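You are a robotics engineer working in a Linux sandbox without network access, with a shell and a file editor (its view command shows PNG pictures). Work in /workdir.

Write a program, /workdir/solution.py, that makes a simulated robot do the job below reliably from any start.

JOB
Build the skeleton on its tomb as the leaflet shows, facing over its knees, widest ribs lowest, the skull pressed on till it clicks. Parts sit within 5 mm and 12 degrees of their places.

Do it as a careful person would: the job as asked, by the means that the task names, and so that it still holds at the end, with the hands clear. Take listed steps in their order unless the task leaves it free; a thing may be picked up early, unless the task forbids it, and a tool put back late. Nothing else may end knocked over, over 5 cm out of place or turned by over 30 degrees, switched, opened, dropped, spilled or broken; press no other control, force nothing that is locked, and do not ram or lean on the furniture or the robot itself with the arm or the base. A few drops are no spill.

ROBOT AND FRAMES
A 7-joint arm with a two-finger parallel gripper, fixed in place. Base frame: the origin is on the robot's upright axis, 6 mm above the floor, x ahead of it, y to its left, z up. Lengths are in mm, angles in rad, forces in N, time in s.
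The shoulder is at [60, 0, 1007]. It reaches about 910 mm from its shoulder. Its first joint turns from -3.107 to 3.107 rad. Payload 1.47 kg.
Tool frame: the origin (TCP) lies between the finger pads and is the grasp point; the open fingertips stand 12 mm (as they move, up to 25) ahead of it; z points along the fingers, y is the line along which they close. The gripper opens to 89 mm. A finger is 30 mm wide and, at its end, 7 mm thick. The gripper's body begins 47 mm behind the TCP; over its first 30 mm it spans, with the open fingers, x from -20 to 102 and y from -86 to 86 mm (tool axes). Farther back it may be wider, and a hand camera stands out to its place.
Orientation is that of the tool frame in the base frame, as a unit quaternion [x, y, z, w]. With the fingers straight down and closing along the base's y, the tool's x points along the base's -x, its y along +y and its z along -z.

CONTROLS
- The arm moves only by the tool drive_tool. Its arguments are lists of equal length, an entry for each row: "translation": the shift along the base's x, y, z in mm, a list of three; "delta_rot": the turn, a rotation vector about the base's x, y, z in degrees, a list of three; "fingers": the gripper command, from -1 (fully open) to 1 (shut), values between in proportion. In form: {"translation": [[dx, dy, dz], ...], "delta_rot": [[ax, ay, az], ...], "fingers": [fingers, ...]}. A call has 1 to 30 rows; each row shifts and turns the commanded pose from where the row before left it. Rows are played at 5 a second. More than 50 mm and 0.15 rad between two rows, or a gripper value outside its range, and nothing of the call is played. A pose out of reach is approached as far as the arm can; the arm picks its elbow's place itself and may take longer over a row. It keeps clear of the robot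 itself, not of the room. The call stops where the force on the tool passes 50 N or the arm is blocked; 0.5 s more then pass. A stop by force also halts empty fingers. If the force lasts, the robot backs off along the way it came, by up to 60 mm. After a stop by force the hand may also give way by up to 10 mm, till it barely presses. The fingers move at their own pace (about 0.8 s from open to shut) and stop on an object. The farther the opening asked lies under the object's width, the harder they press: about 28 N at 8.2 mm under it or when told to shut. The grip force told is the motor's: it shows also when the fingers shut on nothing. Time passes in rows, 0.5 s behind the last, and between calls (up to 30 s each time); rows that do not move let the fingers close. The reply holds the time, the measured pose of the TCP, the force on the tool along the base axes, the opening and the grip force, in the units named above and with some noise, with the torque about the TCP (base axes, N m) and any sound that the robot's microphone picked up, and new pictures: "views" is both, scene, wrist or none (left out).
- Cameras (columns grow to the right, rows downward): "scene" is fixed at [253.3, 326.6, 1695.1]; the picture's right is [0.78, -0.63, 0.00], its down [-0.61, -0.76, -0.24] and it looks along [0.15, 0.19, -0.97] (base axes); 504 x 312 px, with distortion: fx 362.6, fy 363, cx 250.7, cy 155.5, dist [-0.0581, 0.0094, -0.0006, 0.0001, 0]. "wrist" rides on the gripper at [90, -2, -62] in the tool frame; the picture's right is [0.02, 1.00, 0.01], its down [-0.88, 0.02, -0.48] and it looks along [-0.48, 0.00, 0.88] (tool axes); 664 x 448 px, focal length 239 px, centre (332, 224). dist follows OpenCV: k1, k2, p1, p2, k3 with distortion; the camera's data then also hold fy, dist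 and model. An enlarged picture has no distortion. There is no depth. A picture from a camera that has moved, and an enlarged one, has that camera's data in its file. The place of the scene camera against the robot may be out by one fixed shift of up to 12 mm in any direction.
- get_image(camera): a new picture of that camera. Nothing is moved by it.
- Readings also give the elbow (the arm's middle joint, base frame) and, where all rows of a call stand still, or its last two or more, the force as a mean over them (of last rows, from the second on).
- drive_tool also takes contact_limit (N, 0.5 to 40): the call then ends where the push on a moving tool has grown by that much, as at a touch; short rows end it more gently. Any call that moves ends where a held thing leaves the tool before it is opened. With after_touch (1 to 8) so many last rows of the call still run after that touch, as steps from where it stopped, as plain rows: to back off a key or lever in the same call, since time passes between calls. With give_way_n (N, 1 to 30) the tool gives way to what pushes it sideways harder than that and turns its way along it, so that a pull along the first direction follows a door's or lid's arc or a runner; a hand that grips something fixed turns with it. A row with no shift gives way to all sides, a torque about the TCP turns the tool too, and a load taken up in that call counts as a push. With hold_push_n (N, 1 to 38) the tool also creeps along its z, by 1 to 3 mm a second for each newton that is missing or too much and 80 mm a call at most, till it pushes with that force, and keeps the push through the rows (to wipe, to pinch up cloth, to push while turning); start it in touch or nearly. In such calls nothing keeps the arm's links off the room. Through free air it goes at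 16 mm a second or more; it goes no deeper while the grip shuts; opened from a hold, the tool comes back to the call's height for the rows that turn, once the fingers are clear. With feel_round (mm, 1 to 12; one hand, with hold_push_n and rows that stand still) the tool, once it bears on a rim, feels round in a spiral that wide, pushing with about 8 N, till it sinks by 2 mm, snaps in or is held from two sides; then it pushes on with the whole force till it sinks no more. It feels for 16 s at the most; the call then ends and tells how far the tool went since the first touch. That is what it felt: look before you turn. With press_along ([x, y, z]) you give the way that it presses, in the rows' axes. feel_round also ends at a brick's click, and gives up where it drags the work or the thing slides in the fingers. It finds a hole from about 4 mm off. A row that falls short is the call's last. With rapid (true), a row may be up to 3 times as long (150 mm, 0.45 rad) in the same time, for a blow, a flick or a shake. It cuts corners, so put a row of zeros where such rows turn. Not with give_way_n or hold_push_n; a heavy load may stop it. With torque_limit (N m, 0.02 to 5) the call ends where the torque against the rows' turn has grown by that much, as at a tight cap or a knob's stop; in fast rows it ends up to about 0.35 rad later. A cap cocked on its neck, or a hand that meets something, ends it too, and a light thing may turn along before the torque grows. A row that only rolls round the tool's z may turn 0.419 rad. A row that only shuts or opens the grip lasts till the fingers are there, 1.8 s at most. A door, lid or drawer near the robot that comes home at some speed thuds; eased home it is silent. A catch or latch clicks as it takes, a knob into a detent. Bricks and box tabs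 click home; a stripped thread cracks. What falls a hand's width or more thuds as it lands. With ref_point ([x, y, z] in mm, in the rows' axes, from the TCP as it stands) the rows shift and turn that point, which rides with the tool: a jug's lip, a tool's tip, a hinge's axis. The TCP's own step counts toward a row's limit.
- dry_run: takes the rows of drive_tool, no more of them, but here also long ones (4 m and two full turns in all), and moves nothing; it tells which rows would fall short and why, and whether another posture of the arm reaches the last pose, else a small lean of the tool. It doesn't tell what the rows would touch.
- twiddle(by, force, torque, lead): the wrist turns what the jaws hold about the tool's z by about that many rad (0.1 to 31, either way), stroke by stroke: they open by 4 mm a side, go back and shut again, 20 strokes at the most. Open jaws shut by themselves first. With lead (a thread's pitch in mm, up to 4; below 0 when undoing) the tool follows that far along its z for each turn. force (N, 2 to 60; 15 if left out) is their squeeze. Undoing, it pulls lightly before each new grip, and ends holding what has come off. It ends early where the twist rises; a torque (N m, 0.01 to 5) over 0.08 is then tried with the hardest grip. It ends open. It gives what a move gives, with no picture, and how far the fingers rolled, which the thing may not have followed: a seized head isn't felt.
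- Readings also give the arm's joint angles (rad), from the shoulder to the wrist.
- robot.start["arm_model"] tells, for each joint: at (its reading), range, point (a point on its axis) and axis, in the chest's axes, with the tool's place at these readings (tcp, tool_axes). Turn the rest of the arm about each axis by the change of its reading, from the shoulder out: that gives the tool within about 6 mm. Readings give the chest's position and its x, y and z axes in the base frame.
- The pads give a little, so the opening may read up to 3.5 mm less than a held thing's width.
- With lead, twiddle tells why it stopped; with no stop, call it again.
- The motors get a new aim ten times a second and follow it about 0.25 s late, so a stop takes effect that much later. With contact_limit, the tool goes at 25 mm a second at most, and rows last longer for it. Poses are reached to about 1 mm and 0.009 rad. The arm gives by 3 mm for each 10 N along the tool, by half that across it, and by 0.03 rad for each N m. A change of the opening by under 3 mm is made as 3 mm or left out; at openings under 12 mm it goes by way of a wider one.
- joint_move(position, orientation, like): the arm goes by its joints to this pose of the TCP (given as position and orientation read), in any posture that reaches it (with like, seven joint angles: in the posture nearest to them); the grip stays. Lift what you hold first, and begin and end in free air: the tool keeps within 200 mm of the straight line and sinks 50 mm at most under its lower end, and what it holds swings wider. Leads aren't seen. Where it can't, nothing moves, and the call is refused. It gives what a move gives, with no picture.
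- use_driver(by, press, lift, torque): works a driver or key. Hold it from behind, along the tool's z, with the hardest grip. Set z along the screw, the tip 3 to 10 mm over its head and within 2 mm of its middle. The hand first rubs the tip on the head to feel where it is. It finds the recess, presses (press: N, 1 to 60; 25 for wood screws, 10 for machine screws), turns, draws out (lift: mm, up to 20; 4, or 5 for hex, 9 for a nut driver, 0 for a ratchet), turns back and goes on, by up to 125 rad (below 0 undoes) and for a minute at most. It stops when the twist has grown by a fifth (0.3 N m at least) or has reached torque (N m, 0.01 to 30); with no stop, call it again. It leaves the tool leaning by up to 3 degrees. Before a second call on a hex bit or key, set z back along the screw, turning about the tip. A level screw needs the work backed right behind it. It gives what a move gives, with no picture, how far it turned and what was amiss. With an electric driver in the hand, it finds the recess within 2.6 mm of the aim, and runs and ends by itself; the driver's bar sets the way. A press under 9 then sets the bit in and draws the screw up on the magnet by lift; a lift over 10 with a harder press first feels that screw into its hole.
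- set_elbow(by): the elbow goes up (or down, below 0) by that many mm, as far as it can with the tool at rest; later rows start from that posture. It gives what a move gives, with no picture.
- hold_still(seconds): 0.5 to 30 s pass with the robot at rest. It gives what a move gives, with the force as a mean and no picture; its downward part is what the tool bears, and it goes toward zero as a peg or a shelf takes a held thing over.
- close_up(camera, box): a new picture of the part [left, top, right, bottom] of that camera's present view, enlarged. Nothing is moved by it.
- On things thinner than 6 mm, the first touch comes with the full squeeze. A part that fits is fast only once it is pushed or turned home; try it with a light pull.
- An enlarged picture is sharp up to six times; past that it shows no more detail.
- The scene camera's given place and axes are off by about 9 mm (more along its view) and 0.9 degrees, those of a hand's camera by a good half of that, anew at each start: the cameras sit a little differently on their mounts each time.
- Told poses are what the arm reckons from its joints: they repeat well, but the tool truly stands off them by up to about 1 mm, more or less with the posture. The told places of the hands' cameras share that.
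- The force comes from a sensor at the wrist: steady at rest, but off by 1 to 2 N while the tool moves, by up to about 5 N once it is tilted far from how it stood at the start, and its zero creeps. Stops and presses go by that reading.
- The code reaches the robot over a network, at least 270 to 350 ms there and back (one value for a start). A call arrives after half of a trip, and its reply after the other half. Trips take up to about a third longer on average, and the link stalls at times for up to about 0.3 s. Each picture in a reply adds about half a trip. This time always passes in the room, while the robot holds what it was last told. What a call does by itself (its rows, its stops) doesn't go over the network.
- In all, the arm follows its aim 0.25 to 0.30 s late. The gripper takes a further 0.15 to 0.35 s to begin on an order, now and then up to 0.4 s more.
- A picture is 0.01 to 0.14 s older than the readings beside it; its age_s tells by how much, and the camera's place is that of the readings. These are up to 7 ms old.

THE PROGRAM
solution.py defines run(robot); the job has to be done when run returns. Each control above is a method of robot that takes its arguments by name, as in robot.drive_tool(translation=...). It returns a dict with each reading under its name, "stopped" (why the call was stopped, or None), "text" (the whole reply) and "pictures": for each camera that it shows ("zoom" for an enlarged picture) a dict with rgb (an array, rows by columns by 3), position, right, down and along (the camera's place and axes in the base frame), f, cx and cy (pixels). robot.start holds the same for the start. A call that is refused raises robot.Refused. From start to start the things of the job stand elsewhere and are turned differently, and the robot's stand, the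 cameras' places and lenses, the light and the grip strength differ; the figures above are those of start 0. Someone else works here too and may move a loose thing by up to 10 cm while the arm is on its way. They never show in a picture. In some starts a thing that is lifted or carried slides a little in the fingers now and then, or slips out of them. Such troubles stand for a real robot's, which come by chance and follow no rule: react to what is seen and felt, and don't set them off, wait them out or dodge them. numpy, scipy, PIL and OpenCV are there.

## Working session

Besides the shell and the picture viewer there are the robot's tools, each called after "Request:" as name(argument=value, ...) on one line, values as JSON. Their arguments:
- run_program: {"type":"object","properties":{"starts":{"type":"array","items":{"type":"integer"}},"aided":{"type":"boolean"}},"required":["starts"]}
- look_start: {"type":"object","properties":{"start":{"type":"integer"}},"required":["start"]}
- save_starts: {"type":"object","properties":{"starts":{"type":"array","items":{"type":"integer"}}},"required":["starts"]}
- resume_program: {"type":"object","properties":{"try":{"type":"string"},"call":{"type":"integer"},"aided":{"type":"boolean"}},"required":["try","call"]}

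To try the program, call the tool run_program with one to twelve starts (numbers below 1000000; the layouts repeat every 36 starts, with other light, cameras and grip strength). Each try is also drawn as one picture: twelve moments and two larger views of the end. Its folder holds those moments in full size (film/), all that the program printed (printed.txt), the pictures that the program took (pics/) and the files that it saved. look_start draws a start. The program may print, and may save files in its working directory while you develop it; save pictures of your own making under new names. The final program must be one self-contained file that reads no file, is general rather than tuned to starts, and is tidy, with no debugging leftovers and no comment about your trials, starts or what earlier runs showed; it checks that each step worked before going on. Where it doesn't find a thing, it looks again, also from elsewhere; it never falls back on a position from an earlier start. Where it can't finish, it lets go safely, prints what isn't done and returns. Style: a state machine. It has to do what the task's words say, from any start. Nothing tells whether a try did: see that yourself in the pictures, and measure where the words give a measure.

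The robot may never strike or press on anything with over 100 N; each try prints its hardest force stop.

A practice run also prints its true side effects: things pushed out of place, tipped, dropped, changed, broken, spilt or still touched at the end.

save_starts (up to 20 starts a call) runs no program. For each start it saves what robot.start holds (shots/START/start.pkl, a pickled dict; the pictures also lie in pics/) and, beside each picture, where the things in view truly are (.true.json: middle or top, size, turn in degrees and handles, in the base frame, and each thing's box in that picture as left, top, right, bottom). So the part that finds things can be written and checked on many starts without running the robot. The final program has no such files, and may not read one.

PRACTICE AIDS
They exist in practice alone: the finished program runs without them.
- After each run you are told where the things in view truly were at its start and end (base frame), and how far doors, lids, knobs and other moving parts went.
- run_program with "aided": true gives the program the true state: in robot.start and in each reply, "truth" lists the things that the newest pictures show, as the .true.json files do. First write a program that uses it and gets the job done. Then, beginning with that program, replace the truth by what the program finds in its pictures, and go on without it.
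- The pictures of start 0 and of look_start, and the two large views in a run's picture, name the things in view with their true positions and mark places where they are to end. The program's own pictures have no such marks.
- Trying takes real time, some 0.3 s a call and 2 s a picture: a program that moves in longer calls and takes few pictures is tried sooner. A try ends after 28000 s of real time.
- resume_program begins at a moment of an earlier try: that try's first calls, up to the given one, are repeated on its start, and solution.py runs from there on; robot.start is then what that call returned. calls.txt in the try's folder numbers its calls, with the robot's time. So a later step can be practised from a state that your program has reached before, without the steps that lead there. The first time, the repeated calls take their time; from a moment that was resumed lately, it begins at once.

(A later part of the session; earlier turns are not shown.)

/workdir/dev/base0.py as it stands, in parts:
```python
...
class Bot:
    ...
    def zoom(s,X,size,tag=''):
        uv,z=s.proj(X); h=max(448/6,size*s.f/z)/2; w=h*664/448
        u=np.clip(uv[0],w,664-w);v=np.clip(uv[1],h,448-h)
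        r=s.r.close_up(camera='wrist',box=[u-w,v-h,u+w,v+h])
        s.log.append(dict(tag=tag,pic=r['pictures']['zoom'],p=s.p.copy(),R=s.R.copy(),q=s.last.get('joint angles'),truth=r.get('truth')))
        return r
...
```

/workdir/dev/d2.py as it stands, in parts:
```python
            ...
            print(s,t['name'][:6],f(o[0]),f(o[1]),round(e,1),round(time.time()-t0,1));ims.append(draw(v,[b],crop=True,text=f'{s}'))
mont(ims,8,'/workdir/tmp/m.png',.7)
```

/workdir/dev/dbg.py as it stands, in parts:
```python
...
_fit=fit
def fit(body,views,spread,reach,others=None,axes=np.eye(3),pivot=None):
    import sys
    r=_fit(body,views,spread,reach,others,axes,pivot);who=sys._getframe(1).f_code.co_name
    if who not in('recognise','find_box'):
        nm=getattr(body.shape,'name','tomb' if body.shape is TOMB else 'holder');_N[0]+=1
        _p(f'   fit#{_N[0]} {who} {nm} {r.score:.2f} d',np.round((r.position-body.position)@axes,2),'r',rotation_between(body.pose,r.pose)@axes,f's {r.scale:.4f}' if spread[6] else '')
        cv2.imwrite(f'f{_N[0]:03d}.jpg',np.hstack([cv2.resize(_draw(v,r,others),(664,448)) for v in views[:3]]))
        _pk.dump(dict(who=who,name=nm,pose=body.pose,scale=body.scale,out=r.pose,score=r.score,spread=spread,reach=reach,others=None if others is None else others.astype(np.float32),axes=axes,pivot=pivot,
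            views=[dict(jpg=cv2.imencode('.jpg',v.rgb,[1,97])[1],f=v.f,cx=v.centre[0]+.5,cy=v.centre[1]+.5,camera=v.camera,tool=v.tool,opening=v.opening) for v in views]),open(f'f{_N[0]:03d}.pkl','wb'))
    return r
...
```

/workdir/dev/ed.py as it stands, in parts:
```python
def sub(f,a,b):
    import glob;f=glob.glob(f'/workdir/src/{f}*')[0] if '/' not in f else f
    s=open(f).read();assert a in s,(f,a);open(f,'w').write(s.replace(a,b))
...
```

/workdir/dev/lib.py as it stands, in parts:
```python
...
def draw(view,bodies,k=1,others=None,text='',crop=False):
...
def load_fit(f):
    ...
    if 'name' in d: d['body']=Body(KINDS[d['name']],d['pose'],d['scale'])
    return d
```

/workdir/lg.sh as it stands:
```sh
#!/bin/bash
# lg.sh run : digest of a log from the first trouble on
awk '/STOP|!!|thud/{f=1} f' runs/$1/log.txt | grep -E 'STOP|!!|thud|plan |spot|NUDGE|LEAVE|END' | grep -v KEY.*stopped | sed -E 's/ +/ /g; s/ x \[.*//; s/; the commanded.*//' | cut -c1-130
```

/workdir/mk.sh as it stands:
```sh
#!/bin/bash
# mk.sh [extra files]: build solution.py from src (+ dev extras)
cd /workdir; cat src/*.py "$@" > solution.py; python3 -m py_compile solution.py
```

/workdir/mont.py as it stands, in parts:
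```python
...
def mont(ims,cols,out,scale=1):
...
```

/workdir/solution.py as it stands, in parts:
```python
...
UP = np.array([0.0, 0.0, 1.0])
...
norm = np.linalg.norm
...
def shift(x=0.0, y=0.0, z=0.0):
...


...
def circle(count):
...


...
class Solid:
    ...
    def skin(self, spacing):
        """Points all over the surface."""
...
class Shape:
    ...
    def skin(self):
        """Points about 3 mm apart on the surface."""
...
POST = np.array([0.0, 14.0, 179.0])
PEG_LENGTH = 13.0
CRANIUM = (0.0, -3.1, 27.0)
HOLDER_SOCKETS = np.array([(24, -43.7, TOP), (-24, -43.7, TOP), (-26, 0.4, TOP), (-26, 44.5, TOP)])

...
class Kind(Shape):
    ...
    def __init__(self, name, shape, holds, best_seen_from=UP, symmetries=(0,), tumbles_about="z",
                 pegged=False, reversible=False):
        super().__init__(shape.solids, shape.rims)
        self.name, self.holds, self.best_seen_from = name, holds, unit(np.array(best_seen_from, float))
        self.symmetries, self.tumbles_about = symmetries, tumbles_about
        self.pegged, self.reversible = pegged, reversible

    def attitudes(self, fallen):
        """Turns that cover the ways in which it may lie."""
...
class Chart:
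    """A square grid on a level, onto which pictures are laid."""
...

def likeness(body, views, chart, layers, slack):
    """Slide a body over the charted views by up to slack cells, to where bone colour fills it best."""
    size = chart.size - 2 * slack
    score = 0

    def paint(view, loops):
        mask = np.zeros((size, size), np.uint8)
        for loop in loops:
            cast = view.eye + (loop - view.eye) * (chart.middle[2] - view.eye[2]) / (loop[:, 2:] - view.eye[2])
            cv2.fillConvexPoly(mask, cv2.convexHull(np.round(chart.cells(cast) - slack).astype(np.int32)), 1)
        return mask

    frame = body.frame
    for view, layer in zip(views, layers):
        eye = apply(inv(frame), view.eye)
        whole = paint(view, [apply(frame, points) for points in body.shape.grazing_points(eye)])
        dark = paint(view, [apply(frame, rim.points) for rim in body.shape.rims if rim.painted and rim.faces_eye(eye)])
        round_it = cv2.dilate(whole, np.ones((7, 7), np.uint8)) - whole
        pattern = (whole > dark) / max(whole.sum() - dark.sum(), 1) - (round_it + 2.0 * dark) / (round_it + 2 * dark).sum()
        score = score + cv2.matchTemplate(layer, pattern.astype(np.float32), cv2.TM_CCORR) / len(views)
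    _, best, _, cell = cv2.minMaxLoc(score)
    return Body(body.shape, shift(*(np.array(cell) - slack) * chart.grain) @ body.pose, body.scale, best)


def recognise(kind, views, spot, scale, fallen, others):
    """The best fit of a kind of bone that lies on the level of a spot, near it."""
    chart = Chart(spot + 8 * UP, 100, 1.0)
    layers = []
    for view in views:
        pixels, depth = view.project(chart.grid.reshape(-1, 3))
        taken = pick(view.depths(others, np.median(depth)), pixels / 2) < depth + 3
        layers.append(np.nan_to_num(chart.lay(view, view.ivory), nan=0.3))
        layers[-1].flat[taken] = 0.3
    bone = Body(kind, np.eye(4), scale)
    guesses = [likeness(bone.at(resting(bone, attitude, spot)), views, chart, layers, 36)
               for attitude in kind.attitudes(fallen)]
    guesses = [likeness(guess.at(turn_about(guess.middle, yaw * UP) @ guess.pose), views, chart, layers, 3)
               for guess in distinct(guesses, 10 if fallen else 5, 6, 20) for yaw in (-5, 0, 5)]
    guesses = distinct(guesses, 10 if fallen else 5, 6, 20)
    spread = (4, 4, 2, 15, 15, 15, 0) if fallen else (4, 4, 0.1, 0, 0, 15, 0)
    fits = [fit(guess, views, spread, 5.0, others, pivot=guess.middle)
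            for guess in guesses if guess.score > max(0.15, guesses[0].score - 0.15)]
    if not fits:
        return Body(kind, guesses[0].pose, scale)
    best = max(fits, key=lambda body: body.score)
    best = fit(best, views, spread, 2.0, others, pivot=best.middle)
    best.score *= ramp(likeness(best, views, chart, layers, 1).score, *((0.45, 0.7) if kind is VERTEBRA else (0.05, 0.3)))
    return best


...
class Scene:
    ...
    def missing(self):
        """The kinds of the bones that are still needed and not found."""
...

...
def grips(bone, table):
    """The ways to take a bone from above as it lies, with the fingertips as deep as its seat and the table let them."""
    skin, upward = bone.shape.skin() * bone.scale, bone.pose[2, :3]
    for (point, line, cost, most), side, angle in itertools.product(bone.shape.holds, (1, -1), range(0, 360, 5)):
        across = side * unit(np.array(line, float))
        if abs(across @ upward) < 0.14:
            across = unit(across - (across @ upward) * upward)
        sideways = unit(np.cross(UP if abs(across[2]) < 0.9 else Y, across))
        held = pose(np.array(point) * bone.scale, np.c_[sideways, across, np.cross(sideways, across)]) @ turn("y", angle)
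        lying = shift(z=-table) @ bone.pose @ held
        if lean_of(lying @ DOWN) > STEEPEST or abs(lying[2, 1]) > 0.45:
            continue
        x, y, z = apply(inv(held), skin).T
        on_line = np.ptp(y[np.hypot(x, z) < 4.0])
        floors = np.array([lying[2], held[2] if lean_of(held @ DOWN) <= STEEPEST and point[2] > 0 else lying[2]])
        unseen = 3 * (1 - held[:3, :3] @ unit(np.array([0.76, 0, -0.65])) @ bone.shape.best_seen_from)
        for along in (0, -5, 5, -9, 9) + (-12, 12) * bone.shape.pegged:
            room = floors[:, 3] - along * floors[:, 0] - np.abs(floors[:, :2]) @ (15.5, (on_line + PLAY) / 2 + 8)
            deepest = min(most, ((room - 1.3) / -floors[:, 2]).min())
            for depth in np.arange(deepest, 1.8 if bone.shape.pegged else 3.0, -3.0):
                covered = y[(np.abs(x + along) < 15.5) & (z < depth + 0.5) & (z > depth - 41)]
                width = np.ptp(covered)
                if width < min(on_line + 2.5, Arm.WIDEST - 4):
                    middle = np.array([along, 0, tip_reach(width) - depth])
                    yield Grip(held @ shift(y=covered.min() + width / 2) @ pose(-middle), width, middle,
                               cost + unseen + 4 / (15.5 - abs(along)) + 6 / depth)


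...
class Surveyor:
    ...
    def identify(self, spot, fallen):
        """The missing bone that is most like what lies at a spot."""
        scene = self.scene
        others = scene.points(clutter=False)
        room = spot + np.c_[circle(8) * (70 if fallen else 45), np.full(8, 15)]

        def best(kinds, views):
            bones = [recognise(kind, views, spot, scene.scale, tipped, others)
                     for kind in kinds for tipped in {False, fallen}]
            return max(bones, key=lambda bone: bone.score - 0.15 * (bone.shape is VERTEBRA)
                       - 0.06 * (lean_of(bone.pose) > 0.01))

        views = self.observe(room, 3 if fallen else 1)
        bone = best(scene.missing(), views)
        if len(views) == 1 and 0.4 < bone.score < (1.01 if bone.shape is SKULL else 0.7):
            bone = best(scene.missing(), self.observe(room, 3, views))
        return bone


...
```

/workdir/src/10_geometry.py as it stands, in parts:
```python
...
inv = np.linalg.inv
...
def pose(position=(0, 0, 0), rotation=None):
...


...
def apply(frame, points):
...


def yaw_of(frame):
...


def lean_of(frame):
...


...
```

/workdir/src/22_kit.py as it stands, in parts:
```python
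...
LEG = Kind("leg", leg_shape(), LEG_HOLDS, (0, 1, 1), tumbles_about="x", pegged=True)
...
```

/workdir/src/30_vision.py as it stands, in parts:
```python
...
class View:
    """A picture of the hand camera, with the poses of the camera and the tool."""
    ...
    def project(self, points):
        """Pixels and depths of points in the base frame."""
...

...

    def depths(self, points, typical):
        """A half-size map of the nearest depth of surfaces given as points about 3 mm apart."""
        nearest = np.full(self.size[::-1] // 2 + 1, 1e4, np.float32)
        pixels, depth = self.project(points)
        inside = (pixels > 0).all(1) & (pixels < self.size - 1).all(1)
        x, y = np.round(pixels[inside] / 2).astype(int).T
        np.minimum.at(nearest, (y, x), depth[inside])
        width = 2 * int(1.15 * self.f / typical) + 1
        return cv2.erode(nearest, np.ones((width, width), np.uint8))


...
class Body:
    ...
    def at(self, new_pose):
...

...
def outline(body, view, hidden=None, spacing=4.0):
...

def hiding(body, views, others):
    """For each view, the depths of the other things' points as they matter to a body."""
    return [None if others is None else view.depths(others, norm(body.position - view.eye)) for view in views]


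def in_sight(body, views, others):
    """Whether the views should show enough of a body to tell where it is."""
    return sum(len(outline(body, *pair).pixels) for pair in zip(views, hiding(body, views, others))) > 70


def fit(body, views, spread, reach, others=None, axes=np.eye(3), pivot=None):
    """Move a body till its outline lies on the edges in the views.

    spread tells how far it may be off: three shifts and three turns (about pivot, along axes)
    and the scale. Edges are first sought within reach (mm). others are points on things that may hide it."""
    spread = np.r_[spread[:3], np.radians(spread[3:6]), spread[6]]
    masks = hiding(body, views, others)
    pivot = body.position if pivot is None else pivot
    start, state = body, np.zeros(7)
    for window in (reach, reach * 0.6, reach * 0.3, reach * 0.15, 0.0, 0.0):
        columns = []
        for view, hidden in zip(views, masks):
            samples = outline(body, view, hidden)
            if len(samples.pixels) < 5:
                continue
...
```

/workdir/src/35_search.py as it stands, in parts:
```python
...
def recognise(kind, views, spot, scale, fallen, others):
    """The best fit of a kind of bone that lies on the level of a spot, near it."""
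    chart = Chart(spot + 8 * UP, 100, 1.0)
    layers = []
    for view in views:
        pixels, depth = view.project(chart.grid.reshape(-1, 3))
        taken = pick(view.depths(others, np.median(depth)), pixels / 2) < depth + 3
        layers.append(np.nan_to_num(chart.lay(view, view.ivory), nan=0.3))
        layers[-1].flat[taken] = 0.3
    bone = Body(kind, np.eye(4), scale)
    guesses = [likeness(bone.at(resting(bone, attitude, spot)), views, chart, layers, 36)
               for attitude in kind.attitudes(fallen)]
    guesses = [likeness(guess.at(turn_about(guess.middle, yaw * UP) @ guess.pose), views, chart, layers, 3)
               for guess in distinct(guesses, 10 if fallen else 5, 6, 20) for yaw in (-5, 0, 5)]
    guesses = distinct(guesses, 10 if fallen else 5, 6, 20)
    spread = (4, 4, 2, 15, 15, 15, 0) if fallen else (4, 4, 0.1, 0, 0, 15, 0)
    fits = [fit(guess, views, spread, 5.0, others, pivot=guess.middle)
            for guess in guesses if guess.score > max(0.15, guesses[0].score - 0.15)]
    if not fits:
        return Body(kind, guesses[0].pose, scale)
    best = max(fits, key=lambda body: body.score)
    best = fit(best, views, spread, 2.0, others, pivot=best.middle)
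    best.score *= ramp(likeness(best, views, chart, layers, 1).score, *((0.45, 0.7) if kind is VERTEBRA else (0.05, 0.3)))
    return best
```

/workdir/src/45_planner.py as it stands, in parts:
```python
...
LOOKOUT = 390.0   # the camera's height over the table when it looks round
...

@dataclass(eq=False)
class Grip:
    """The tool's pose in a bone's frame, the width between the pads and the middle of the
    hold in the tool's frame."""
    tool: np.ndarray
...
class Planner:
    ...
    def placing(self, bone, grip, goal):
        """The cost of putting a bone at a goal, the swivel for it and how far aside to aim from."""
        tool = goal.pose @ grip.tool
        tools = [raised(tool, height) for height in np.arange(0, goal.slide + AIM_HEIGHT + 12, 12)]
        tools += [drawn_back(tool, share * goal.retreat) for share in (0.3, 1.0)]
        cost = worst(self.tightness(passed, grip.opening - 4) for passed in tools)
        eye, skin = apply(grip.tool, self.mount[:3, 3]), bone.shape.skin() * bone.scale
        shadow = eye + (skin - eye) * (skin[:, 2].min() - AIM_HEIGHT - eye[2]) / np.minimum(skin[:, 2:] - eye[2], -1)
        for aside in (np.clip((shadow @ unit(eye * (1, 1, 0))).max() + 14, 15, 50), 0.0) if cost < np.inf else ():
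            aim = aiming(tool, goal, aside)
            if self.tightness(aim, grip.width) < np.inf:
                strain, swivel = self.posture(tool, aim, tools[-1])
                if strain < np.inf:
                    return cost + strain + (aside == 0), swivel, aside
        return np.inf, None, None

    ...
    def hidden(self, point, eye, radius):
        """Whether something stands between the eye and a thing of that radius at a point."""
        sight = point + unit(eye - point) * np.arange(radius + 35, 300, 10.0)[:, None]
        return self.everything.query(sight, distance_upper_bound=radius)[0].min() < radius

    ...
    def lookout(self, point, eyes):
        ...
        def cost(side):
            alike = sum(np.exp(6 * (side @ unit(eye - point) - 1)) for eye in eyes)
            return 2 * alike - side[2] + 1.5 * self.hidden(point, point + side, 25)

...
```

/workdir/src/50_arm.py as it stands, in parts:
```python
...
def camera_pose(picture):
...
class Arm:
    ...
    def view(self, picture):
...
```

```bash
cd /workdir/dev && cat ed.py lib.py | head -60; python3 - <<'E'
from ed import *
sub('45_planner','''        on_line = np.ptp(y[np.hypot(x, z) < 4.0])
''','''        on_line = max(np.ptp(y[np.hypot(x, z) < 4.0]), THINNEST * bone.scale)
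''')
sub('45_planner','''                width = np.ptp(covered)
''','''                width = max(np.ptp(covered), THINNEST * bone.scale)
''')
sub('45_planner','''shift(y=covered.min() + width / 2)''','''shift(y=(covered.min() + covered.max()) / 2)''')
sub('22_kit','''PEG_LENGTH = 13.0
''','''PEG_LENGTH = 13.0
THINNEST = 10.0  # the pads come no closer than this on any part of a bone
''')
sub('35_search','''    chart = Chart(spot + 8 * UP, 100, 1.0)
''','''    slack = int(max(36, scale * kind.radius + 4))
    chart = Chart(spot + 8 * UP, slack + 64, 1.0)
''')
sub('35_search','views, chart, layers, 36)','views, chart, layers, slack)')
sub('22_kit','''        self.pegged, self.reversible = pegged, reversible
''','''        self.pegged, self.reversible = pegged, reversible
        self.radius = norm(self.skin() - self.skin().mean(0), axis=1).max()
''')
sub('60_survey','''        room = spot + np.c_[circle(8) * (70 if fallen else 45), np.full(8, 15)]
''','''        radius = max(70, *(1.6 * kind.radius for kind in scene.missing())) if fallen else 45
        room = spot + np.c_[circle(8) * radius, np.full(8, 15)]
''')
E
cd .. && ./mk.sh && time python3 -c "
import solution as S
print([(k.name,round(k.radius)) for k,_ in S.STEPS])"; ls runs/029_start10/pics | grep -E '^9(6[0-9]|7[0-3])_zoom'; cat runs/029_start10/pics/963_zoom.json
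```

```text
def sub(f,a,b):
    import glob;f=glob.glob(f'/workdir/src/{f}*')[0] if '/' not in f else f
    s=open(f).read();assert a in s,(f,a);open(f,'w').write(s.replace(a,b))
def span(f,a,b,new):
    import glob;f=glob.glob(f'/workdir/src/{f}*')[0] if '/' not in f else f
    s=open(f).read();i=s.index(a);j=s.index(b,i+1) if b else len(s);open(f,'w').write(s[:i]+new+s[j:])
import glob,pickle,sys,json,time
sys.path.insert(0,'/workdir');sys.path.insert(0,'/workdir/dev')
from mont import mont
import cal0
for _f in sorted(glob.glob('/workdir/src/*.py')): exec(compile(open(_f).read(),_f,'exec'))
np.set_printoptions(precision=2,suppress=True,linewidth=200)
def load_old(run):
    L=pickle.load(open(f'/workdir/runs/{run}/log.pkl','rb'))
    x=cal0.calibrate([l['pic'] for l in L if l['tag'] in('cal','mid')])[0]
    fix=pose(x[3:6],Rotation.from_rotvec(x[:3]/1000).as_matrix())
    told=lambda p:pose(p['position'],Rotation.from_matrix(np.array([p['right'],p['down'],p['along']]).T).as_matrix())
    M=np.mean([inv(pose(l['p'],l['R']))@told(l['pic']) for l in L if l['tag']=='cal'],0);M[:3,:3]=Rotation.from_matrix(M[:3,:3]).as_matrix()
    V=[]
    for l in L:
        w=l['pic']['rgb'].shape[1]>600;c=told(l['pic'])
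        v=View(l['pic'],c@fix if w else c,c@inv(M) if w else pose(l['p'],l['R']),l.get('opening') or 88.8);v.tag=l['tag'];v.truth=l.get('truth');V.append(v)
    return V
def truth(s):
    T={}
    for c in('scene','wrist'):
        for t in json.load(open(f'/workdir/shots/{s}/pics/000_{c}.true.json'))['things']: T[(t['name'],tuple(t['centre']))]=t
    return list(T.values())
def draw(view,bodies,k=1,others=None,text='',crop=False):
    im=cv2.resize(view.rgb[:,:,::-1],None,fx=k,fy=k,interpolation=cv2.INTER_CUBIC).copy();P=[]
    for b in bodies:
        s=outline(b,view,None if others is None else view.depths(others,norm(b.position-view.eye)))
        if not len(s.pixels): continue
        o,t=find_edges(view,s,6);ok=(t*(np.abs(o)<(0.7+0.2*view.f/s.depth)[:,None])).max(1)
        for p,g in zip(s.pixels,ok): cv2.circle(im,tuple(np.round(((p+.5)*k-.5)*8).astype(int)),7,(0,200,0) if g>.5 else (0,0,255),-1,cv2.LINE_AA,3)
        P.append(s.pixels*k)
    if crop and P:
        P=np.vstack(P);a=np.maximum(P.min(0)-25,0).astype(int);b=(P.max(0)+25).astype(int);im=im[a[1]:b[1],a[0]:b[0]].copy()
    cv2.putText(im,text,(5,15),0,.5,(0,0,255))
    return im
def ortho(view,T,half,res=8,grid=5):
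    "picture of the plane z=0 of frame T with a mm grid"
    hx,hy=half if np.ndim(half) else (half,half)
    xs=np.arange(-hx,hx,1/res);ys=np.arange(hy,-hy,-1/res);X,Y=np.meshgrid(xs,ys)
    uv=view.project(apply(T,np.dstack([X,Y,0*X])))[0].astype(np.float32)
    im=cv2.remap(view.rgb[:,:,::-1].copy(),uv,None,cv2.INTER_CUBIC);ov=im.copy()
    for g in range(-200,200,grid):
        c=(0,0,255) if g==0 else (255,0,0) if g%10==0 else (255,200,0)
        cv2.line(ov,(int((g+hx)*res),0),(int((g+hx)*res),9999),c);cv2.line(ov,(0,int((hy-g)*res)),(9999,int((hy-g)*res)),c)
    return cv2.addWeighted(im,.75,ov,.25,0)
def load_pic(f,fix=np.eye(4),opening=88.8):
    import os
    def rd(f):
        j=json.load(open(f.replace('.png','.json')));j['rgb']=cv2.imread(f)[:,:,::-1];return j
    j=rd(f);c=camera_pose(j)
    M=pose([90,-2,-62],Rotation.from_matrix(np.array([[0,1,0],[-.88,0,-.48],[-.48,0,.88]]).T).as_matrix())
    return View(j,c@fix,c@inv(M),opening)
KINDS={k.name:k for k,_ in STEPS};KINDS['tomb']=TOMB;KINDS['holder']=HOLDER
def load_fit(f):
    d=pickle.load(open(f,'rb'));d['views']=[View(dict(rgb=cv2.imdecode(v['jpg'],1),f=v['f'],cx=v['cx'],cy=v['cy']),v['camera'],v['tool'],v['opening']) for v in d['views']]
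[('leg', 64), ('leg', 64), ('pelvis', 29), ('vertebra', 11), ('vertebra', 11), ('wide ribs', 29), ('middle ribs', 24), ('narrow ribs', 22), ('shoulder bone', 43), ('skull', 27), ('arm', 45), ('arm', 45)]
965_zoom.json
965_zoom.png
real	0m1.767s
user	0m1.855s
sys	0m0.060s
cat: runs/029_start10/pics/963_zoom.json: No such file or directory
```

```bash
cd /workdir/dev && python3 - <<'E'
from ed import *
sub('35_search','slack + 64, 1.0)','2 * slack + 16, 1.0)')
E
ls ../runs/029_start10/pics | grep -E '^9[5-8][0-9]_zoom.png'; sed -n 955,980p ../runs/029_start10/calls.txt | grep close
```

```text
954_zoom.png
959_zoom.png
965_zoom.png
955 1630.5 s close_up
960 1638.0 s close_up
964 1644.9 s close_up
968 1651.0 s close_up
973 1660.1 s close_up
977 1672.0 s close_up
```

```bash
cd /workdir && ls runs/029_start10/pics | grep png | sort -n | awk -F_ '$1>930' | tr '\n' ' ' | cut -c1-900; python3 - <<'E'
import json,glob
for f in sorted(glob.glob('/workdir/runs/029_start10/pics/*zoom.json'),key=lambda f:int(f.split('/')[-1].split('_')[0]))[-12:]:
    j=json.load(open(f));print(f.split('/')[-1],j['position'],[k for k in j if 'time' in k or 'age' in k])
E
```

```text
933_zoom.png 938_zoom.png 942_zoom.png 954_zoom.png 959_zoom.png 965_zoom.png 975_wrist.png 979_wrist.png 983_wrist.png 987_wrist.png 991_wrist.png 995_wrist.png 999_wrist.png 1003_wrist.png 1007_zoom.png 1008_zoom.png 1012_zoom.png 1017_zoom.png 1022_zoom.png 1027_zoom.png 1031_zoom.png 1035_zoom.png 1040_zoom.png 1044_zoom.png 1048_zoom.png 1053_zoom.png 1057_zoom.png 1061_zoom.png 1066_zoom.png 1070_zoom.png 1074_zoom.png 1078_zoom.png 1082_zoom.png 1086_zoom.png 1090_zoom.png 1095_zoom.png 1100_zoom.png 1105_zoom.png 1109_zoom.png 1114_zoom.png 1118_zoom.png 1123_zoom.png 1127_zoom.png 1131_zoom.png 1135_zoom.png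 1139_zoom.png 1143_zoom.png 1147_zoom.png 1151_zoom.png 1155_zoom.png 1160_zoom.png 1165_zoom.png 1169_zoom.png 1174_zoom.png 1178_zoom.png 1182_zoom.png 1186_zoom.png 1190_zoom.png 1194_zoom.png 1198_zoom.png 1202_zoom.png 1206_zoom.png 1213_wrist.png 1217_wrist.png 1222_wr
1364_zoom.json [394.3, 549.6, 1130.4] ['age_s']
1368_zoom.json [511.7, 357.3, 1130.1] ['age_s']
1373_zoom.json [444.2, 735.1, 1130.7] ['age_s']
1377_zoom.json [724.7, 413.9, 1129.9] ['age_s']
1381_zoom.json [463.4, 414.0, 1130.5] ['age_s']
1386_zoom.json [724.4, 152.7, 1130.6] ['age_s']
1391_zoom.json [360.5, 153.4, 1130.3] ['age_s']
1395_zoom.json [491.0, 379.7, 1129.8] ['age_s']
1400_zoom.json [360.3, -106.7, 1130.5] ['age_s']
1405_zoom.json [224.7, 269.8, 1130.8] ['age_s']
1409_zoom.json [-35.8, 269.7, 1129.8] ['age_s']
1413_zoom.json [450.2, 399.8, 1130.3] ['age_s']
```

```bash
cd /workdir/dev && cat > t_leg.py <<'E'
from lib import *
run='/workdir/runs/029_start10'
F=sorted(glob.glob(run+'/pics/*zoom.json'),key=lambda f:int(f.split('/')[-1].split('_')[0]))
i=[k for k,f in enumerate(F) if norm(np.array(json.load(open(f))['position'][:2])-(192.5,517.5))<3][0]
d=load_fit(run+'/f144.pkl');d=d if isinstance(d,dict) else d[0]
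v=d['views'][0]
f0=min(F,key=lambda f:norm(np.array(json.load(open(f))['position'])-v.eye))
told=camera_pose(json.load(open(f0)));corr=inv(told)@v.camera;mount=inv(v.tool)@told
V=[]
for f in F[i:i+3]:
    j=json.load(open(f));j['rgb']=cv2.imread(f.replace('json','png'))[:,:,::-1];c=camera_pose(j);V.append(View(j,c@corr,c@inv(mount),88.9))
t=time.time();b=recognise(LEG,V,np.array([192.5,517.5,740.4]),d['scale'],True,d['others']);print(b.score,b.position,yaw_of(b.pose),lean_of(b.pose),time.time()-t)
mont([draw(v,[b]) for v in V],3,'/workdir/tmp/m.png',0.6)
E
python3 t_leg.py
```

```text
0.720390945413509 [149.56 444.69 750.23] -13.453454800383604 90.84283475246572 5.044671535491943
```

View /workdir/tmp/m.png

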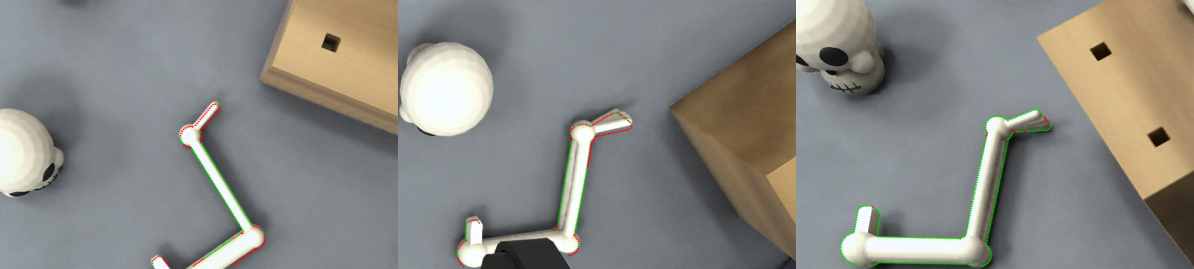

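```bash
cd /workdir && ./mk.sh dev/dbg.py dev/drop.py
```

```text
(no output)
```

Request:
run_program(starts=[15,10])

```text
start 15: the program ran to its end; ended at 2353 s after 1223 calls; force stops 0; side effects: none; picture: runs/030_start15/film.png
truly, at the start (base frame, mm): stone tomb middle [137.0, 566.0, 820.0], turned -133.0 degrees; pelvis middle [360.0, 273.0, 744.0], turned 37.0 degrees; vertebra middle [141.0, 339.0, 739.0], turned -131.0 degrees; vertebra middle [272.0, 269.0, 739.0], turned 124.0 degrees; wide rib ring middle [514.0, 228.0, 741.0], turned -54.0 degrees; middle rib ring middle [436.0, 153.0, 741.0], turned 167.0 degrees; narrow rib ring middle [320.0, 360.0, 741.0], turned 142.0 degrees; shoulder bone middle [432.0, 236.0, 740.0], turned 162.0 degrees; skeleton leg middle [211.0, 475.0, 777.0], turned -42.0 degrees; skeleton arm middle [275.0, 516.0, 826.0], turned -42.0 degrees; skeleton leg middle [245.0, 444.0, 777.0], turned -42.0 degrees; skeleton arm middle [303.0, 547.0, 826.0], turned -42.0 degrees; skull middle [229.0, 346.0, 756.0], turned 112.0 degrees; limb holder middle [277.0, 513.0, 768.0], turned -42.0 degrees; pumpkin knob middle [220.0, 626.0, 748.0], turned 121.0 degrees
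truly, at the end (base frame, mm): stone tomb middle [137.0, 566.0, 820.0], turned -133.0 degrees; pelvis middle [147.0, 557.0, 811.0], turned 47.0 degrees; wide rib ring middle [137.0, 566.0, 848.0], turned -133.0 degrees; middle rib ring middle [138.0, 565.0, 861.0], turned -133.0 degrees; narrow rib ring middle [138.0, 564.0, 875.0], turned -132.0 degrees; shoulder bone middle [146.0, 557.0, 888.0], turned -132.0 degrees; skeleton leg middle [90.0, 582.0, 777.0], turned -133.0 degrees; skeleton arm middle [275.0, 516.0, 826.0], turned -42.0 degrees; skeleton leg middle [117.0, 612.0, 777.0], turned -133.0 degrees; skeleton arm middle [303.0, 547.0, 826.0], turned -42.0 degrees; skull middle [-216.0, 8.0, 64.0], turned 10.0 degrees; battery candle middle [124.0, 765.0, 768.0], turned 87.0 degrees
INSERT: the vertebra is no longer in the fingers
CARRY: the bone has slipped out
INSERT: the narrow ribs is no longer in the fingers
CARRY: the bone has slipped out
CHOOSE: no skull is found
CHOOSE: no skull is found
CHOOSE: no skull is found
CHOOSE: no skull is found
Not done: skull, arm, arm, the skull's click

start 10: the program ran to its end; ended at 1888 s after 1061 calls; force stops 0; side effects: none; picture: runs/030_start10/film.png
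truly, at the start (base frame, mm): stone tomb middle [367.0, 444.0, 837.0], turned -137.0 degrees; pelvis middle [247.0, 347.0, 751.0], turned 22.0 degrees; vertebra middle [462.0, 414.0, 746.0], turned 123.0 degrees; vertebra middle [135.0, 384.0, 746.0], turned 123.0 degrees; wide rib ring middle [335.0, 255.0, 748.0], turned 81.0 degrees; middle rib ring middle [472.0, 302.0, 748.0], turned 135.0 degrees; narrow rib ring middle [485.0, 469.0, 748.0], turned 43.0 degrees; shoulder bone middle [442.0, 216.0, 747.0], turned -8.0 degrees; skeleton leg middle [245.0, 511.0, 788.0], turned -39.0 degrees; skeleton arm middle [314.0, 562.0, 844.0], turned -39.0 degrees; skeleton leg middle [285.0, 478.0, 788.0], turned -39.0 degrees; skeleton arm middle [344.0, 599.0, 844.0], turned -39.0 degrees; skull middle [94.0, 542.0, 765.0], turned 16.0 degrees; limb holder middle [317.0, 559.0, 778.0], turned -39.0 degrees; skeleton leaflet middle [572.0, 606.0, 873.0], turned -41.0 degrees; pumpkin knob middle [154.0, 628.0, 755.0], turned 107.0 degrees
truly, at the end (base frame, mm): stone tomb middle [383.0, 407.0, 837.0], turned -110.0 degrees; pelvis middle [397.0, 402.0, 827.0], turned -110.0 degrees; vertebra middle [397.0, 402.0, 855.0], turned -21.0 degrees; vertebra middle [397.0, 402.0, 843.0], turned 70.0 degrees; wide rib ring middle [382.0, 407.0, 869.0], turned -110.0 degrees; middle rib ring middle [384.0, 407.0, 884.0], turned -111.0 degrees; narrow rib ring middle [385.0, 405.0, 899.0], turned -110.0 degrees; shoulder bone middle [397.0, 401.0, 913.0], turned 69.0 degrees; skeleton leg middle [327.0, 403.0, 788.0], turned -110.0 degrees; skeleton arm middle [419.0, 458.0, 948.0], turned 69.0 degrees; skeleton leg middle [343.0, 446.0, 788.0], turned -110.0 degrees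; skeleton arm middle [375.0, 345.0, 948.0], turned -111.0 degrees; skull middle [394.0, 403.0, 947.0], turned -111.0 degrees
CARRY: the bone has slipped out
INSERT: the vertebra is no longer in the fingers
INSERT: the narrow ribs is no longer in the fingers
CARRY: the bone has slipped out
AIM: the tomb is no longer where it was
CARRY: the bone has slipped out
All bones are on the tomb and the skull has clicked.
```

```bash
cd /workdir && ./lg.sh 030_start15 | grep -v 'spot.* 0\.[0-3]' | head -40; echo; ./lg.sh 030_start10 | grep -v 'spot.* 0\.[0-3]' | head -50
```

```text
 STOP INJECTED left the tool at [140.0, 549.7, 920.3]
 !! Setback('the vertebra is no longer in the fingers')
 plan vertebra w 19.7 mid [-9. 0. 20.3] lean 30/30 sw 0.0/0.0 aside 20 to 4 cost 2.59
 plan wide ribs w 55.2 mid [ 0. 0. 15.8] lean 5/5 sw 0.0/0.0 aside 15 to 5 cost 2.32
 plan middle ribs w 45.6 mid [ 0. 0. 15.9] lean 0/0 sw 0.0/0.0 aside 15 to 6 cost 2.13
 STOP INJECTED left the tool at [427.1, 164.2, 829.3]
 !! Setback('the bone has slipped out')
 spot [431.8 186.7 734.4] middle ribs 0.91 [430.9 180.7 734.7] yaw -138 lean 0
 plan middle ribs w 41.5 mid [ 0. 0. 16.4] lean 0/0 sw 0.0/0.0 aside 29 to 6 cost 2.43
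 plan narrow ribs w 35.7 mid [ 0. 0. 17.] lean 0/0 sw 0.0/0.0 aside 35 to 7 cost 2.13
 STOP INJECTED left the tool at [137.7, 564.8, 916.7]
 !! Setback('the narrow ribs is no longer in the fingers')
 plan shoulder bone w 16.7 mid [ 0. 0. 18.6] lean 0/0 sw 0.0/0.0 aside 48 to 8 cost 2.25
 plan skull w 38.2 mid [ 0. 0. 10.1] lean 0/0 sw 0.0/0.0 aside 28 to 9 cost 0.69
 STOP INJECTED left the tool at [226.9, 355.0, 866.4]
 KEY c508 heard : thud
 !! Setback('the bone has slipped out')
 !! Setback('no skull is found')
 !! Setback('no skull is found')
 !! Setback('no skull is found')
 !! Setback('no skull is found')
END 2353s calls 1219 cpu 435

 STOP INJECTED left the tool at [293.9, 489.8, 938.2]
 KEY c180 heard : thud
 !! Setback('the bone has slipped out')
 spot [252.5 469.5 740.4] leg 0.93 [259.4 463.7 749.1] yaw 157 lean 91
 plan leg w 12.3 mid [ 5. 0. 21.8] lean 7/10 sw 0.0/0.0 aside 15 to 0 cost 32.71
 plan leg w 10.8 mid [12. 0. 19.2] lean 36/55 sw 0.0/0.0 aside 50 to None cost 8.54
[541s c313] LEAVE step 1
 plan leg w 13.7 mid [-9. 0. 17.6] lean 8/5 sw 0.0/0.0 aside 15 to 1 cost 1.63
 plan pelvis w 60.2 mid [ 0. 0. 12.1] lean 35/35 sw 0.0/0.0 aside 24 to 2 cost 3.23
 plan vertebra w 22.2 mid [-9. 0. 19.4] lean 40/40 sw 0.0/0.0 aside 24 to 3 cost 2.54
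 STOP INJECTED left the tool at [397.8, 395.4, 949.0]
 !! Setback('the vertebra is no longer in the fingers')
 plan vertebra w 22.2 mid [-9. 0. 19.9] lean 55/55 sw 0.0/0.0 aside 26 to 4 cost 3.32
 plan wide ribs w 62.3 mid [-5. 0. 15.2] lean 20/20 sw 0.0/0.0 aside 19 to 5 cost 2.14
 plan middle ribs w 51.5 mid [ 0. 0. 15.3] lean 5/5 sw 0.0/0.0 aside 43 to 6 cost 1.97
 plan narrow ribs w 40.3 mid [-5. 0. 19.5] lean 25/25 sw 0.0/0.0 aside 21 to 7 cost 2.47
 STOP INJECTED left the tool at [378.6, 408.6, 947.8]
 !! Setback('the narrow ribs is no longer in the fingers')
 plan shoulder bone w 18.9 mid [ 0. 0. 17.7] lean 0/0 sw 0.0/0.0 aside 50 to 8 cost 2.13
 STOP INJECTED left the tool at [420.2, 263.7, 861.3]
 KEY c606 heard : thud
 !! Setback('the bone has slipped out')
 spot [416.5 261.5 740.4] shoulder bone 0.91 [417.4 264.4 740.7] yaw 71 lean 0
 plan shoulder bone w 18.9 mid [ 0. 0. 17.7] lean 0/0 sw 0.0/0.0 aside 50 to 8 cost 2.13
 plan skull w 43.2 mid [0. 0. 9.5] lean 5/5 sw 0.0/0.0 aside 29 to 9 cost 0.70
 plan arm w 11.0 mid [ 0. 0. 13.9] lean 17/20 sw 0.0/0.0 aside 15 to 11 cost 1.94
 !! Setback('the tomb is no longer where it was')
 spot [456.5 237.5 740.4] arm 0.90 [490.6 278.7 774.8] yaw -128 lean 75
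 plan arm w 11.0 mid [ 0. 0. 10.9] lean 3/1 sw 0.0/0.0 aside 15 to 10 cost 4.52
 plan arm w 10.8 mid [-12. 0. 18.1] lean 55/20 sw -1.1/0.0 aside 15 to 11 cost 4.04
 STOP INJECTED left the tool at [455.6, 236.2, 846.8]
 !! Setback('the bone has slipped out')
 spot [436.5 265.5 740.4] arm 0.89 [479.1 314.5 748.4] yaw -76 lean 90
 plan arm w 13.1 mid [12. 0. 22.] lean 30/62 sw 0.7/0.0 aside 41 to 11 cost 15.23
END 1888s calls 1038 cpu 146
```

```bash
cd /workdir && grep -n -B22 -A6 "tomb is no longer" runs/030_start10/log.txt | cut -c1-150
```

```text
471-   drive True err [0.3 0.4 3.7] F [ 0.8  0.1 -0.1] op 50.1
472-   fit#141 release skull 0.90 d [0.1 0.3 3.5] r [0.1 0.2 0.1] 
473-[1302s c713] CHOOSE step 10
474-[1302s c713] PRESS step 10
475-     travel [ 388.  405. 1013.] -> [ 396.  402. 1020.] lean 0 () want [ 0.87  0.16  0.    1.7  -0.    1.29 -0.  ] got [ 0.9   0.15 -0.02  1.7   0.
476-   drive True err [0.8 0.3 2.5] F [ 0.  -0.8  4.5] op 0.0
477-   KEY c724 heard : snap
478-[1329s c726] CHOOSE step 10
479-   cpu 6.7
480-   plan arm w 11.0 mid [ 0.   0.  13.9] lean 17/20 sw 0.0/0.0 aside 15 to 11 cost 1.94 x [-0.9  0.  -0.3]
481-[1329s c726] APPROACH step 10
482-     travel [ 397.  401. 1030.] -> [311. 564. 918.] lean 17 (0.0,) want [ 1.25  0.64  0.    1.29 -0.28  1.33 -1.12] got [ 1.23  0.64  0.04  1.29 -
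483-   fit#142 measure_loose arm 0.95 d [-0.5  0.5 -0. ] r [-0.5 -0.5 -0. ] 
484-[1341s c730] GRIP step 10
485-   drive True err [-0.   0.  -0.8] F [0.9 0.  0. ] op 21.9
486-   drive True err [-0.1  0.1 -0.7] F [0.9 0.2 0.2] op 10.5
487-[1357s c737] CARRY step 10
488-     travel [322. 555. 886.] -> [424. 481. 998.] lean 20 (0.0,) want [0.9  0.2  0.   1.82 0.12 0.79 2.74] got [ 0.93  0.2  -0.04  1.82  0.14  0.79
489-[1373s c743] AIM step 10
490-   fit#143 measure_hold arm 0.92 d [-0.1 -0.3  0.3] r [ 0.4  0.6 -0.2] 
491-   fit#144 measure_hold arm 0.92 d [-0.1 -0.3  0.4] r [ 0.4  0.8 -0.2] 
492-   fit#145 measure_box tomb 0.08 d [-0.2  2.5  0. ] r [0.  0.  0.1] 
493:  !! Setback('the tomb is no longer where it was')
494-[1373s c745] RECOVER step 10
495-   drive True err [0. 0. 0.] F [ 0.9 -0.3 -0.4] op 10.5
496-     travel [ 424.  481. 1019.] -> [469. 255. 821.] lean 10 () want [ 0.54  0.18  0.    2.33  0.14  0.46 -0.5 ] got [ 0.52  0.18  0.03  2.33  0.13
497-   KEY c757 stopped in row 15 : the force on the tool changed by as much as was asked; the commanded pose now lies on the row's line, as far along
498-   drive False err [ 0.4  0.1 20.3] F [ 1.2 -0.2  0.8] op 10.5
499-   drive True err [ 0.3  0.1 -0. ] F [ 1.1 -0.4  0. ] op 30.3
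```

View /workdir/runs/030_start10/f145.jpg

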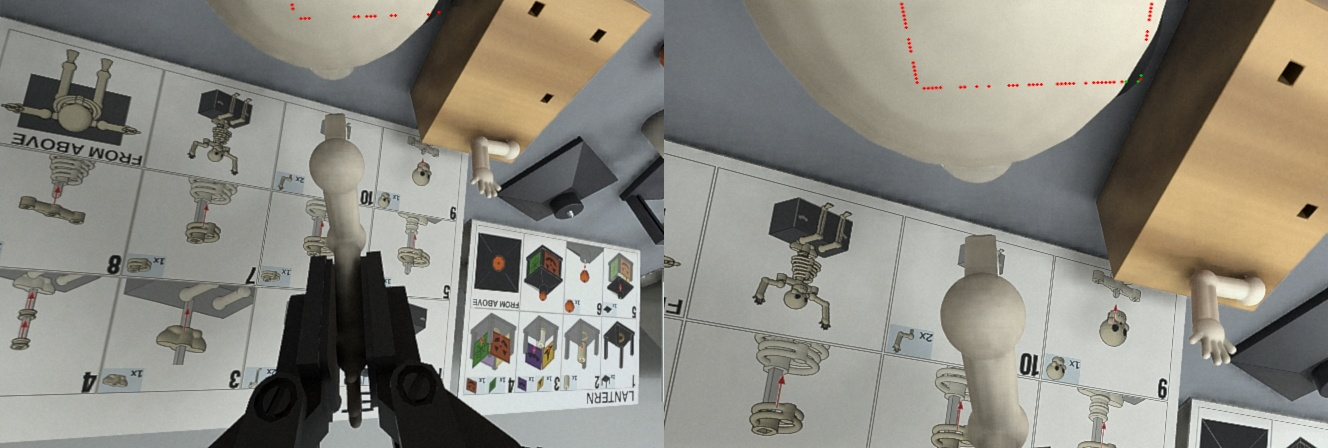

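```bash
cd /workdir && for r in runs/02[4-9]* runs/030*; do echo -n "$r: "; awk '/plan arm/{printf "[%s] ", $0~/lean/? substr($0,index($0,"lean"),11):""; a=1} /plan (leg|pel|ver|wide|mid|nar|sho|sku)/{a=0} a&&/measure_seat|measure_box/{printf "%s:%s ", $3, ($2=="measure_seat"?$5:$4)} END{print ""}' $r/log.txt; done | cut -c1-200
```

```text
runs/024_start1: [lean 8/5 sw] shoulder:0.98 [lean 3/1 sw] shoulder:0.94 
runs/024_start2: 
runs/024_start3: [lean 3/1 sw] shoulder:0.99 [lean 3/1 sw] shoulder:0.95 
runs/024_start4: [lean 13/16 ] shoulder:0.94 [lean 23/20 ] [lean 18/15 ] shoulder:0.99 
runs/024_start6: [lean 3/0 sw] shoulder:0.97 [lean 3/0 sw] shoulder:0.95 
runs/024_start7: [lean 1/0 sw] shoulder:0.98 [lean 3/5 sw] shoulder:0.88 
runs/025_start4: runs/026_start2: [lean 3/1 sw] [lean 23/20 ] shoulder:1.00 [lean 4/4 sw] [lean 4/4 sw] 
runs/026_start4: [lean 23/20 ] shoulder:1.00 [lean 2/5 sw] shoulder:0.85 
runs/026_start8: [lean 3/1 sw] shoulder:0.95 [lean 3/1 sw] shoulder:0.94 
runs/027_start11: [lean 2/5 sw] [lean 13/10 ] shoulder:0.99 shoulder:0.99 [lean 4/4 sw] [lean 4/4 sw] [lean 4/4 sw] [lean 4/4 sw] [lean 4/4 sw] [lean 4/4 sw] [lean 4/4 sw] [lean 4/4 sw] [lean 4/4 sw] 
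runs/027_start12: 
runs/027_start19: [lean 3/0 sw] shoulder:0.97 [lean 3/0 sw] [lean 35/40 ] shoulder:0.00 [lean 29/45 ] shoulder:0.21 [lean 34/34 ] [lean 40/40 ] [lean 41/41 ] [lean 36/36 ] [lean 36/36 ] [lean 36/36 ] 
runs/027_start9: [lean 3/1 sw] shoulder:0.99 shoulder:1.00 shoulder:0.99 shoulder:1.00 [lean 3/1 sw] shoulder:0.86 tomb:0.73 
runs/028_start11: [lean 3/0 sw] [lean 30/61 ] shoulder:0.73 [lean 3/1 sw] shoulder:0.84 tomb:0.83 
runs/028_start12: [lean 2/5 sw] shoulder:0.97 [lean 3/1 sw] shoulder:0.92 tomb:0.81 
runs/028_start15: 
runs/028_start19: [lean 3/0 sw] shoulder:0.95 [lean 8/5 sw] [lean 0/0 sw] [lean 39/51 ] shoulder:0.83 tomb:0.71 
runs/029_start10: 
runs/029_start13: [lean 3/0 sw] [lean 23/20 ] shoulder:0.99 [lean 32/32 ] [lean 40/51 ] shoulder:0.92 tomb:0.83 
runs/029_start14: 
runs/029_start15: 
runs/030_start10: [lean 17/20 ] tomb:0.08 [lean 3/1 sw] shoulder:0.97 [lean 55/20 ] [lean 30/62 ] shoulder:0.67 shoulder:0.71 tomb:0.63 
runs/030_start15: awk: fatal: cannot open file `runs/025_start4/log.txt' for reading: No such file or directory
```

```bash
cd /workdir/dev && python3 - <<'E'
from ed import *
span('30_vision','    def depths(self','\n\n@dataclass(eq=False)\nclass Body','''    def depths(self, points):
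        """A half-size map of the nearest depth of surfaces given as points about 3 mm apart."""
        pixels, depth = self.project(points)
        inside = (pixels > 0).all(1) & (pixels < self.size - 1).all(1)
        (x, y), depth = np.round(pixels[inside] / 2).astype(int).T, depth[inside]
        spans = np.minimum(1.25 ** np.round(np.emath.logn(1.25, 1.15 * self.f / depth)), 60).astype(int)
        nearest = np.full(self.size[::-1] // 2 + 1, 1e4, np.float32)
        for span in np.unique(spans):
            layer, alike_far = np.full_like(nearest, 1e4), spans == span
            np.minimum.at(layer, (y[alike_far], x[alike_far]), depth[alike_far])
            nearest = np.minimum(nearest, cv2.erode(layer, np.ones((2 * span + 1, 2 * span + 1), np.uint8)))
        return nearest
''')
span('30_vision','def hiding(','def fit(','''def in_sight(body, views, others):
    """Whether the views should show enough of a body, past the other things' points, to tell where it is."""
    return sum(len(outline(body, view, view.depths(others)).pixels) for view in views) > 70


''')
sub('30_vision','masks = hiding(body, views, others)','masks = [None if others is None else view.depths(others) for view in views]')
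sub('35_search','view.depths(others, np.median(depth))','view.depths(others)')
sub('45_planner','np.arange(radius + 35, 300, 10.0)[:, None]','np.arange(2.3 * radius, min(norm(eye - point), 300), radius / 2.5)[:, None]')
sub('45_planner','self.hidden(point, point + side, 25)','self.hidden(point, point + LOOKOUT * side, 25)')
sub('45_planner','''                if strain < np.inf:
                    return cost + strain + (aside == 0), swivel, aside''','''                if strain < np.inf:
                    blind = bone.shape.pegged and self.hidden(goal.pose[:3, 3], apply(aim, self.mount[:3, 3]), 4)
                    return cost + strain + (aside == 0) + 3 * blind, swivel, aside''')
for f in('/workdir/dev/dbg.py','/workdir/dev/lib.py'): sub(f,'view.depths(others,norm(b.position-view.eye))','view.depths(others)')
E
grep -n "hiding\|depths(" ../src/*.py; cat p1.py | head -50; cat pa.sh; tail -5 lib.py
```

```text
../src/30_vision.py:75:    def depths(self, points):
../src/30_vision.py:199:    return sum(len(outline(body, view, view.depths(others)).pixels) for view in views) > 70
../src/30_vision.py:208:    masks = [None if others is None else view.depths(others) for view in views]
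../src/35_search.py:212:        taken = pick(view.depths(others), pixels / 2) < depth + 3
# offline planning on the true layouts
from lib import *
N={'pelvis':PELVIS,'vertebra':VERTEBRA,'wide rib ring':WIDE_RIBS,'middle rib ring':MIDDLE_RIBS,'narrow rib ring':NARROW_RIBS,'shoulder bone':SHOULDERS,'skull':SKULL}
class R: Refused=KeyError
def make(s):
    r=R();r.start=pickle.load(open(f'/workdir/shots/{s}/start.pkl','rb'));B=Builder(r);S=B.scene;TT=truth(s);T={t['name']:t for t in TT}
    if 'stone tomb' not in T: return None
    t=T['stone tomb'];z=t['foot_top_z'][0];k=t['size'][2]/179;S.middle[2]=z
    S.tomb=Body(TOMB,standing([*t['centre'][:2],z],t['yaw']),k)
    def body(kind,t,zz):
        sk=kind.skin()*k;c=(sk.min(0)+sk.max(0))/2*[1,1,0]
        return Body(kind,standing([*t['centre'][:2],zz],t['yaw'])@pose(-c),k)
    S.loose=[body(N[t['name']],t,z) for t in TT if t['name'] in N]
    legs=[body(LEG,t,z+70*k) for t in TT if t['name']=='skeleton leg']
    if len(legs)<2: return None
    P=legs[0].pose.copy();P[:3,3]=(legs[0].position+legs[1].position)/2
    S.holder=Body(HOLDER,P@shift(0,44*k-2,-70*k),k)
    S.loose+=[Body(kd,S.holder.pose@pose(np.array(p)*k)@(turn('x',3.3) if kd is LEG else turn('y',3.3)),k) for kd,p in zip((LEG,LEG,ARM,ARM),HOLDER_SOCKETS)]
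    S.chart=Chart(S.middle,520,4.);P=S.points();S.inland=ndimage.distance_transform_edt(ndimage.binary_dilation(S.chart.hull(P),iterations=8))*4
    return B
def restore(run,call):
    r=R();r.start=pickle.load(open(f'/workdir/shots/{int(run.split("start")[1])%36%24}/start.pkl','rb'));B=Builder(r);S=B.scene;d=pickle.load(open(f'/workdir/runs/{run}/s{call:04d}.pkl','rb'))
    S.middle=d['middle'];S.tomb=Body(TOMB,*d['tomb'][1:]);S.holder=Body(HOLDER,*d['holder'][1:]);S.loose=[Body(KINDS[x[0]],*x[1:]) for x in d['loose']]
    S.placed,S.clutter,S.inland,S.chart,B.skull_home=d['placed'],d['clutter'],d['inland'],Chart(d['chart'],520,4.),d['home'];return B
if __name__=='__main__':
  for s in map(int,sys.argv[1:]):
    B=make(s)
    if not B: print(s,'incomplete');continue
    S=B.scene;out=[];t0=time.time()
    out.append(f'r{B.arm.model.reach(S.tomb.point(POST)):.0f}');B.surveyor.survey=lambda:0;first=B.survey();B.skull_home=True
    while B.step<12 and len(out)<20:
        st=B.step
        try:
            r=first if first is State.MOVE_TOMB else B.choose();first=None
            if r is State.MOVE_TOMB:
                a,b=Planner(B.arm,S,S.tomb).tomb_move();o=S.tomb.pose;S.tomb.pose=b@inv(a)@o;out.append(f'TOMB({distance(o,S.tomb.pose):.0f},{norm(rotation_between(a,b)):.0f},s{S.scale:.2f})');continue
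            if r is State.NUDGE: b=B.candidates()[0];u,v=Planner(B.arm,S,b).nudge(b);b.pose=pose((v-u)[:3,3]*.8)@b.pose;out.append('NUDGE');continue
            if r is not State.APPROACH: out.append(r.name);raise Setback('')
            p=B.plan
            if not p.goal.slide: p.bone.pose=p.goal.pose;out.append('ASIDE:'+p.bone.shape.name[:4]);continue
            S.loose.remove(p.bone);st=p.goal.step
            out.append(f'{lean_of(p.goal.pose@p.grip.tool@DOWN):.0f}/{tip_reach(p.grip.width)-p.grip.middle[2]:.0f}'+(f'/{p.cost:.0f}' if p.cost>3.5 else '')+('D' if p.goal.cost else '')+('s' if p.pick_swivel or p.place_swivel else ''))
        except Setback as e: out.append('NOWAY' if 'way' in str(e) else str(e))
        S.placed[st]=inv(S.tomb.pose)@S.place(st).pose
    print(s,*out,f'{time.time()-t0:.0f}s',flush=True)
cd /workdir/dev; (timeout 570 python3 p1.py 0 1 2 3 4 5 6 7 8 9 10 11 > ../tmp/a.txt &  timeout 570 python3 p1.py 12 13 14 15 16 17 18 19 20 21 22 23 > ../tmp/b.txt; wait); cat ../tmp/a.txt ../tmp/b.txt
KINDS={k.name:k for k,_ in STEPS};KINDS['tomb']=TOMB;KINDS['holder']=HOLDER
def load_fit(f):
    d=pickle.load(open(f,'rb'));d['views']=[View(dict(rgb=cv2.imdecode(v['jpg'],1),f=v['f'],cx=v['cx'],cy=v['cy']),v['camera'],v['tool'],v['opening']) for v in d['views']]
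    if 'name' in d: d['body']=Body(KINDS[d['name']],d['pose'],d['scale'])
    return d
```

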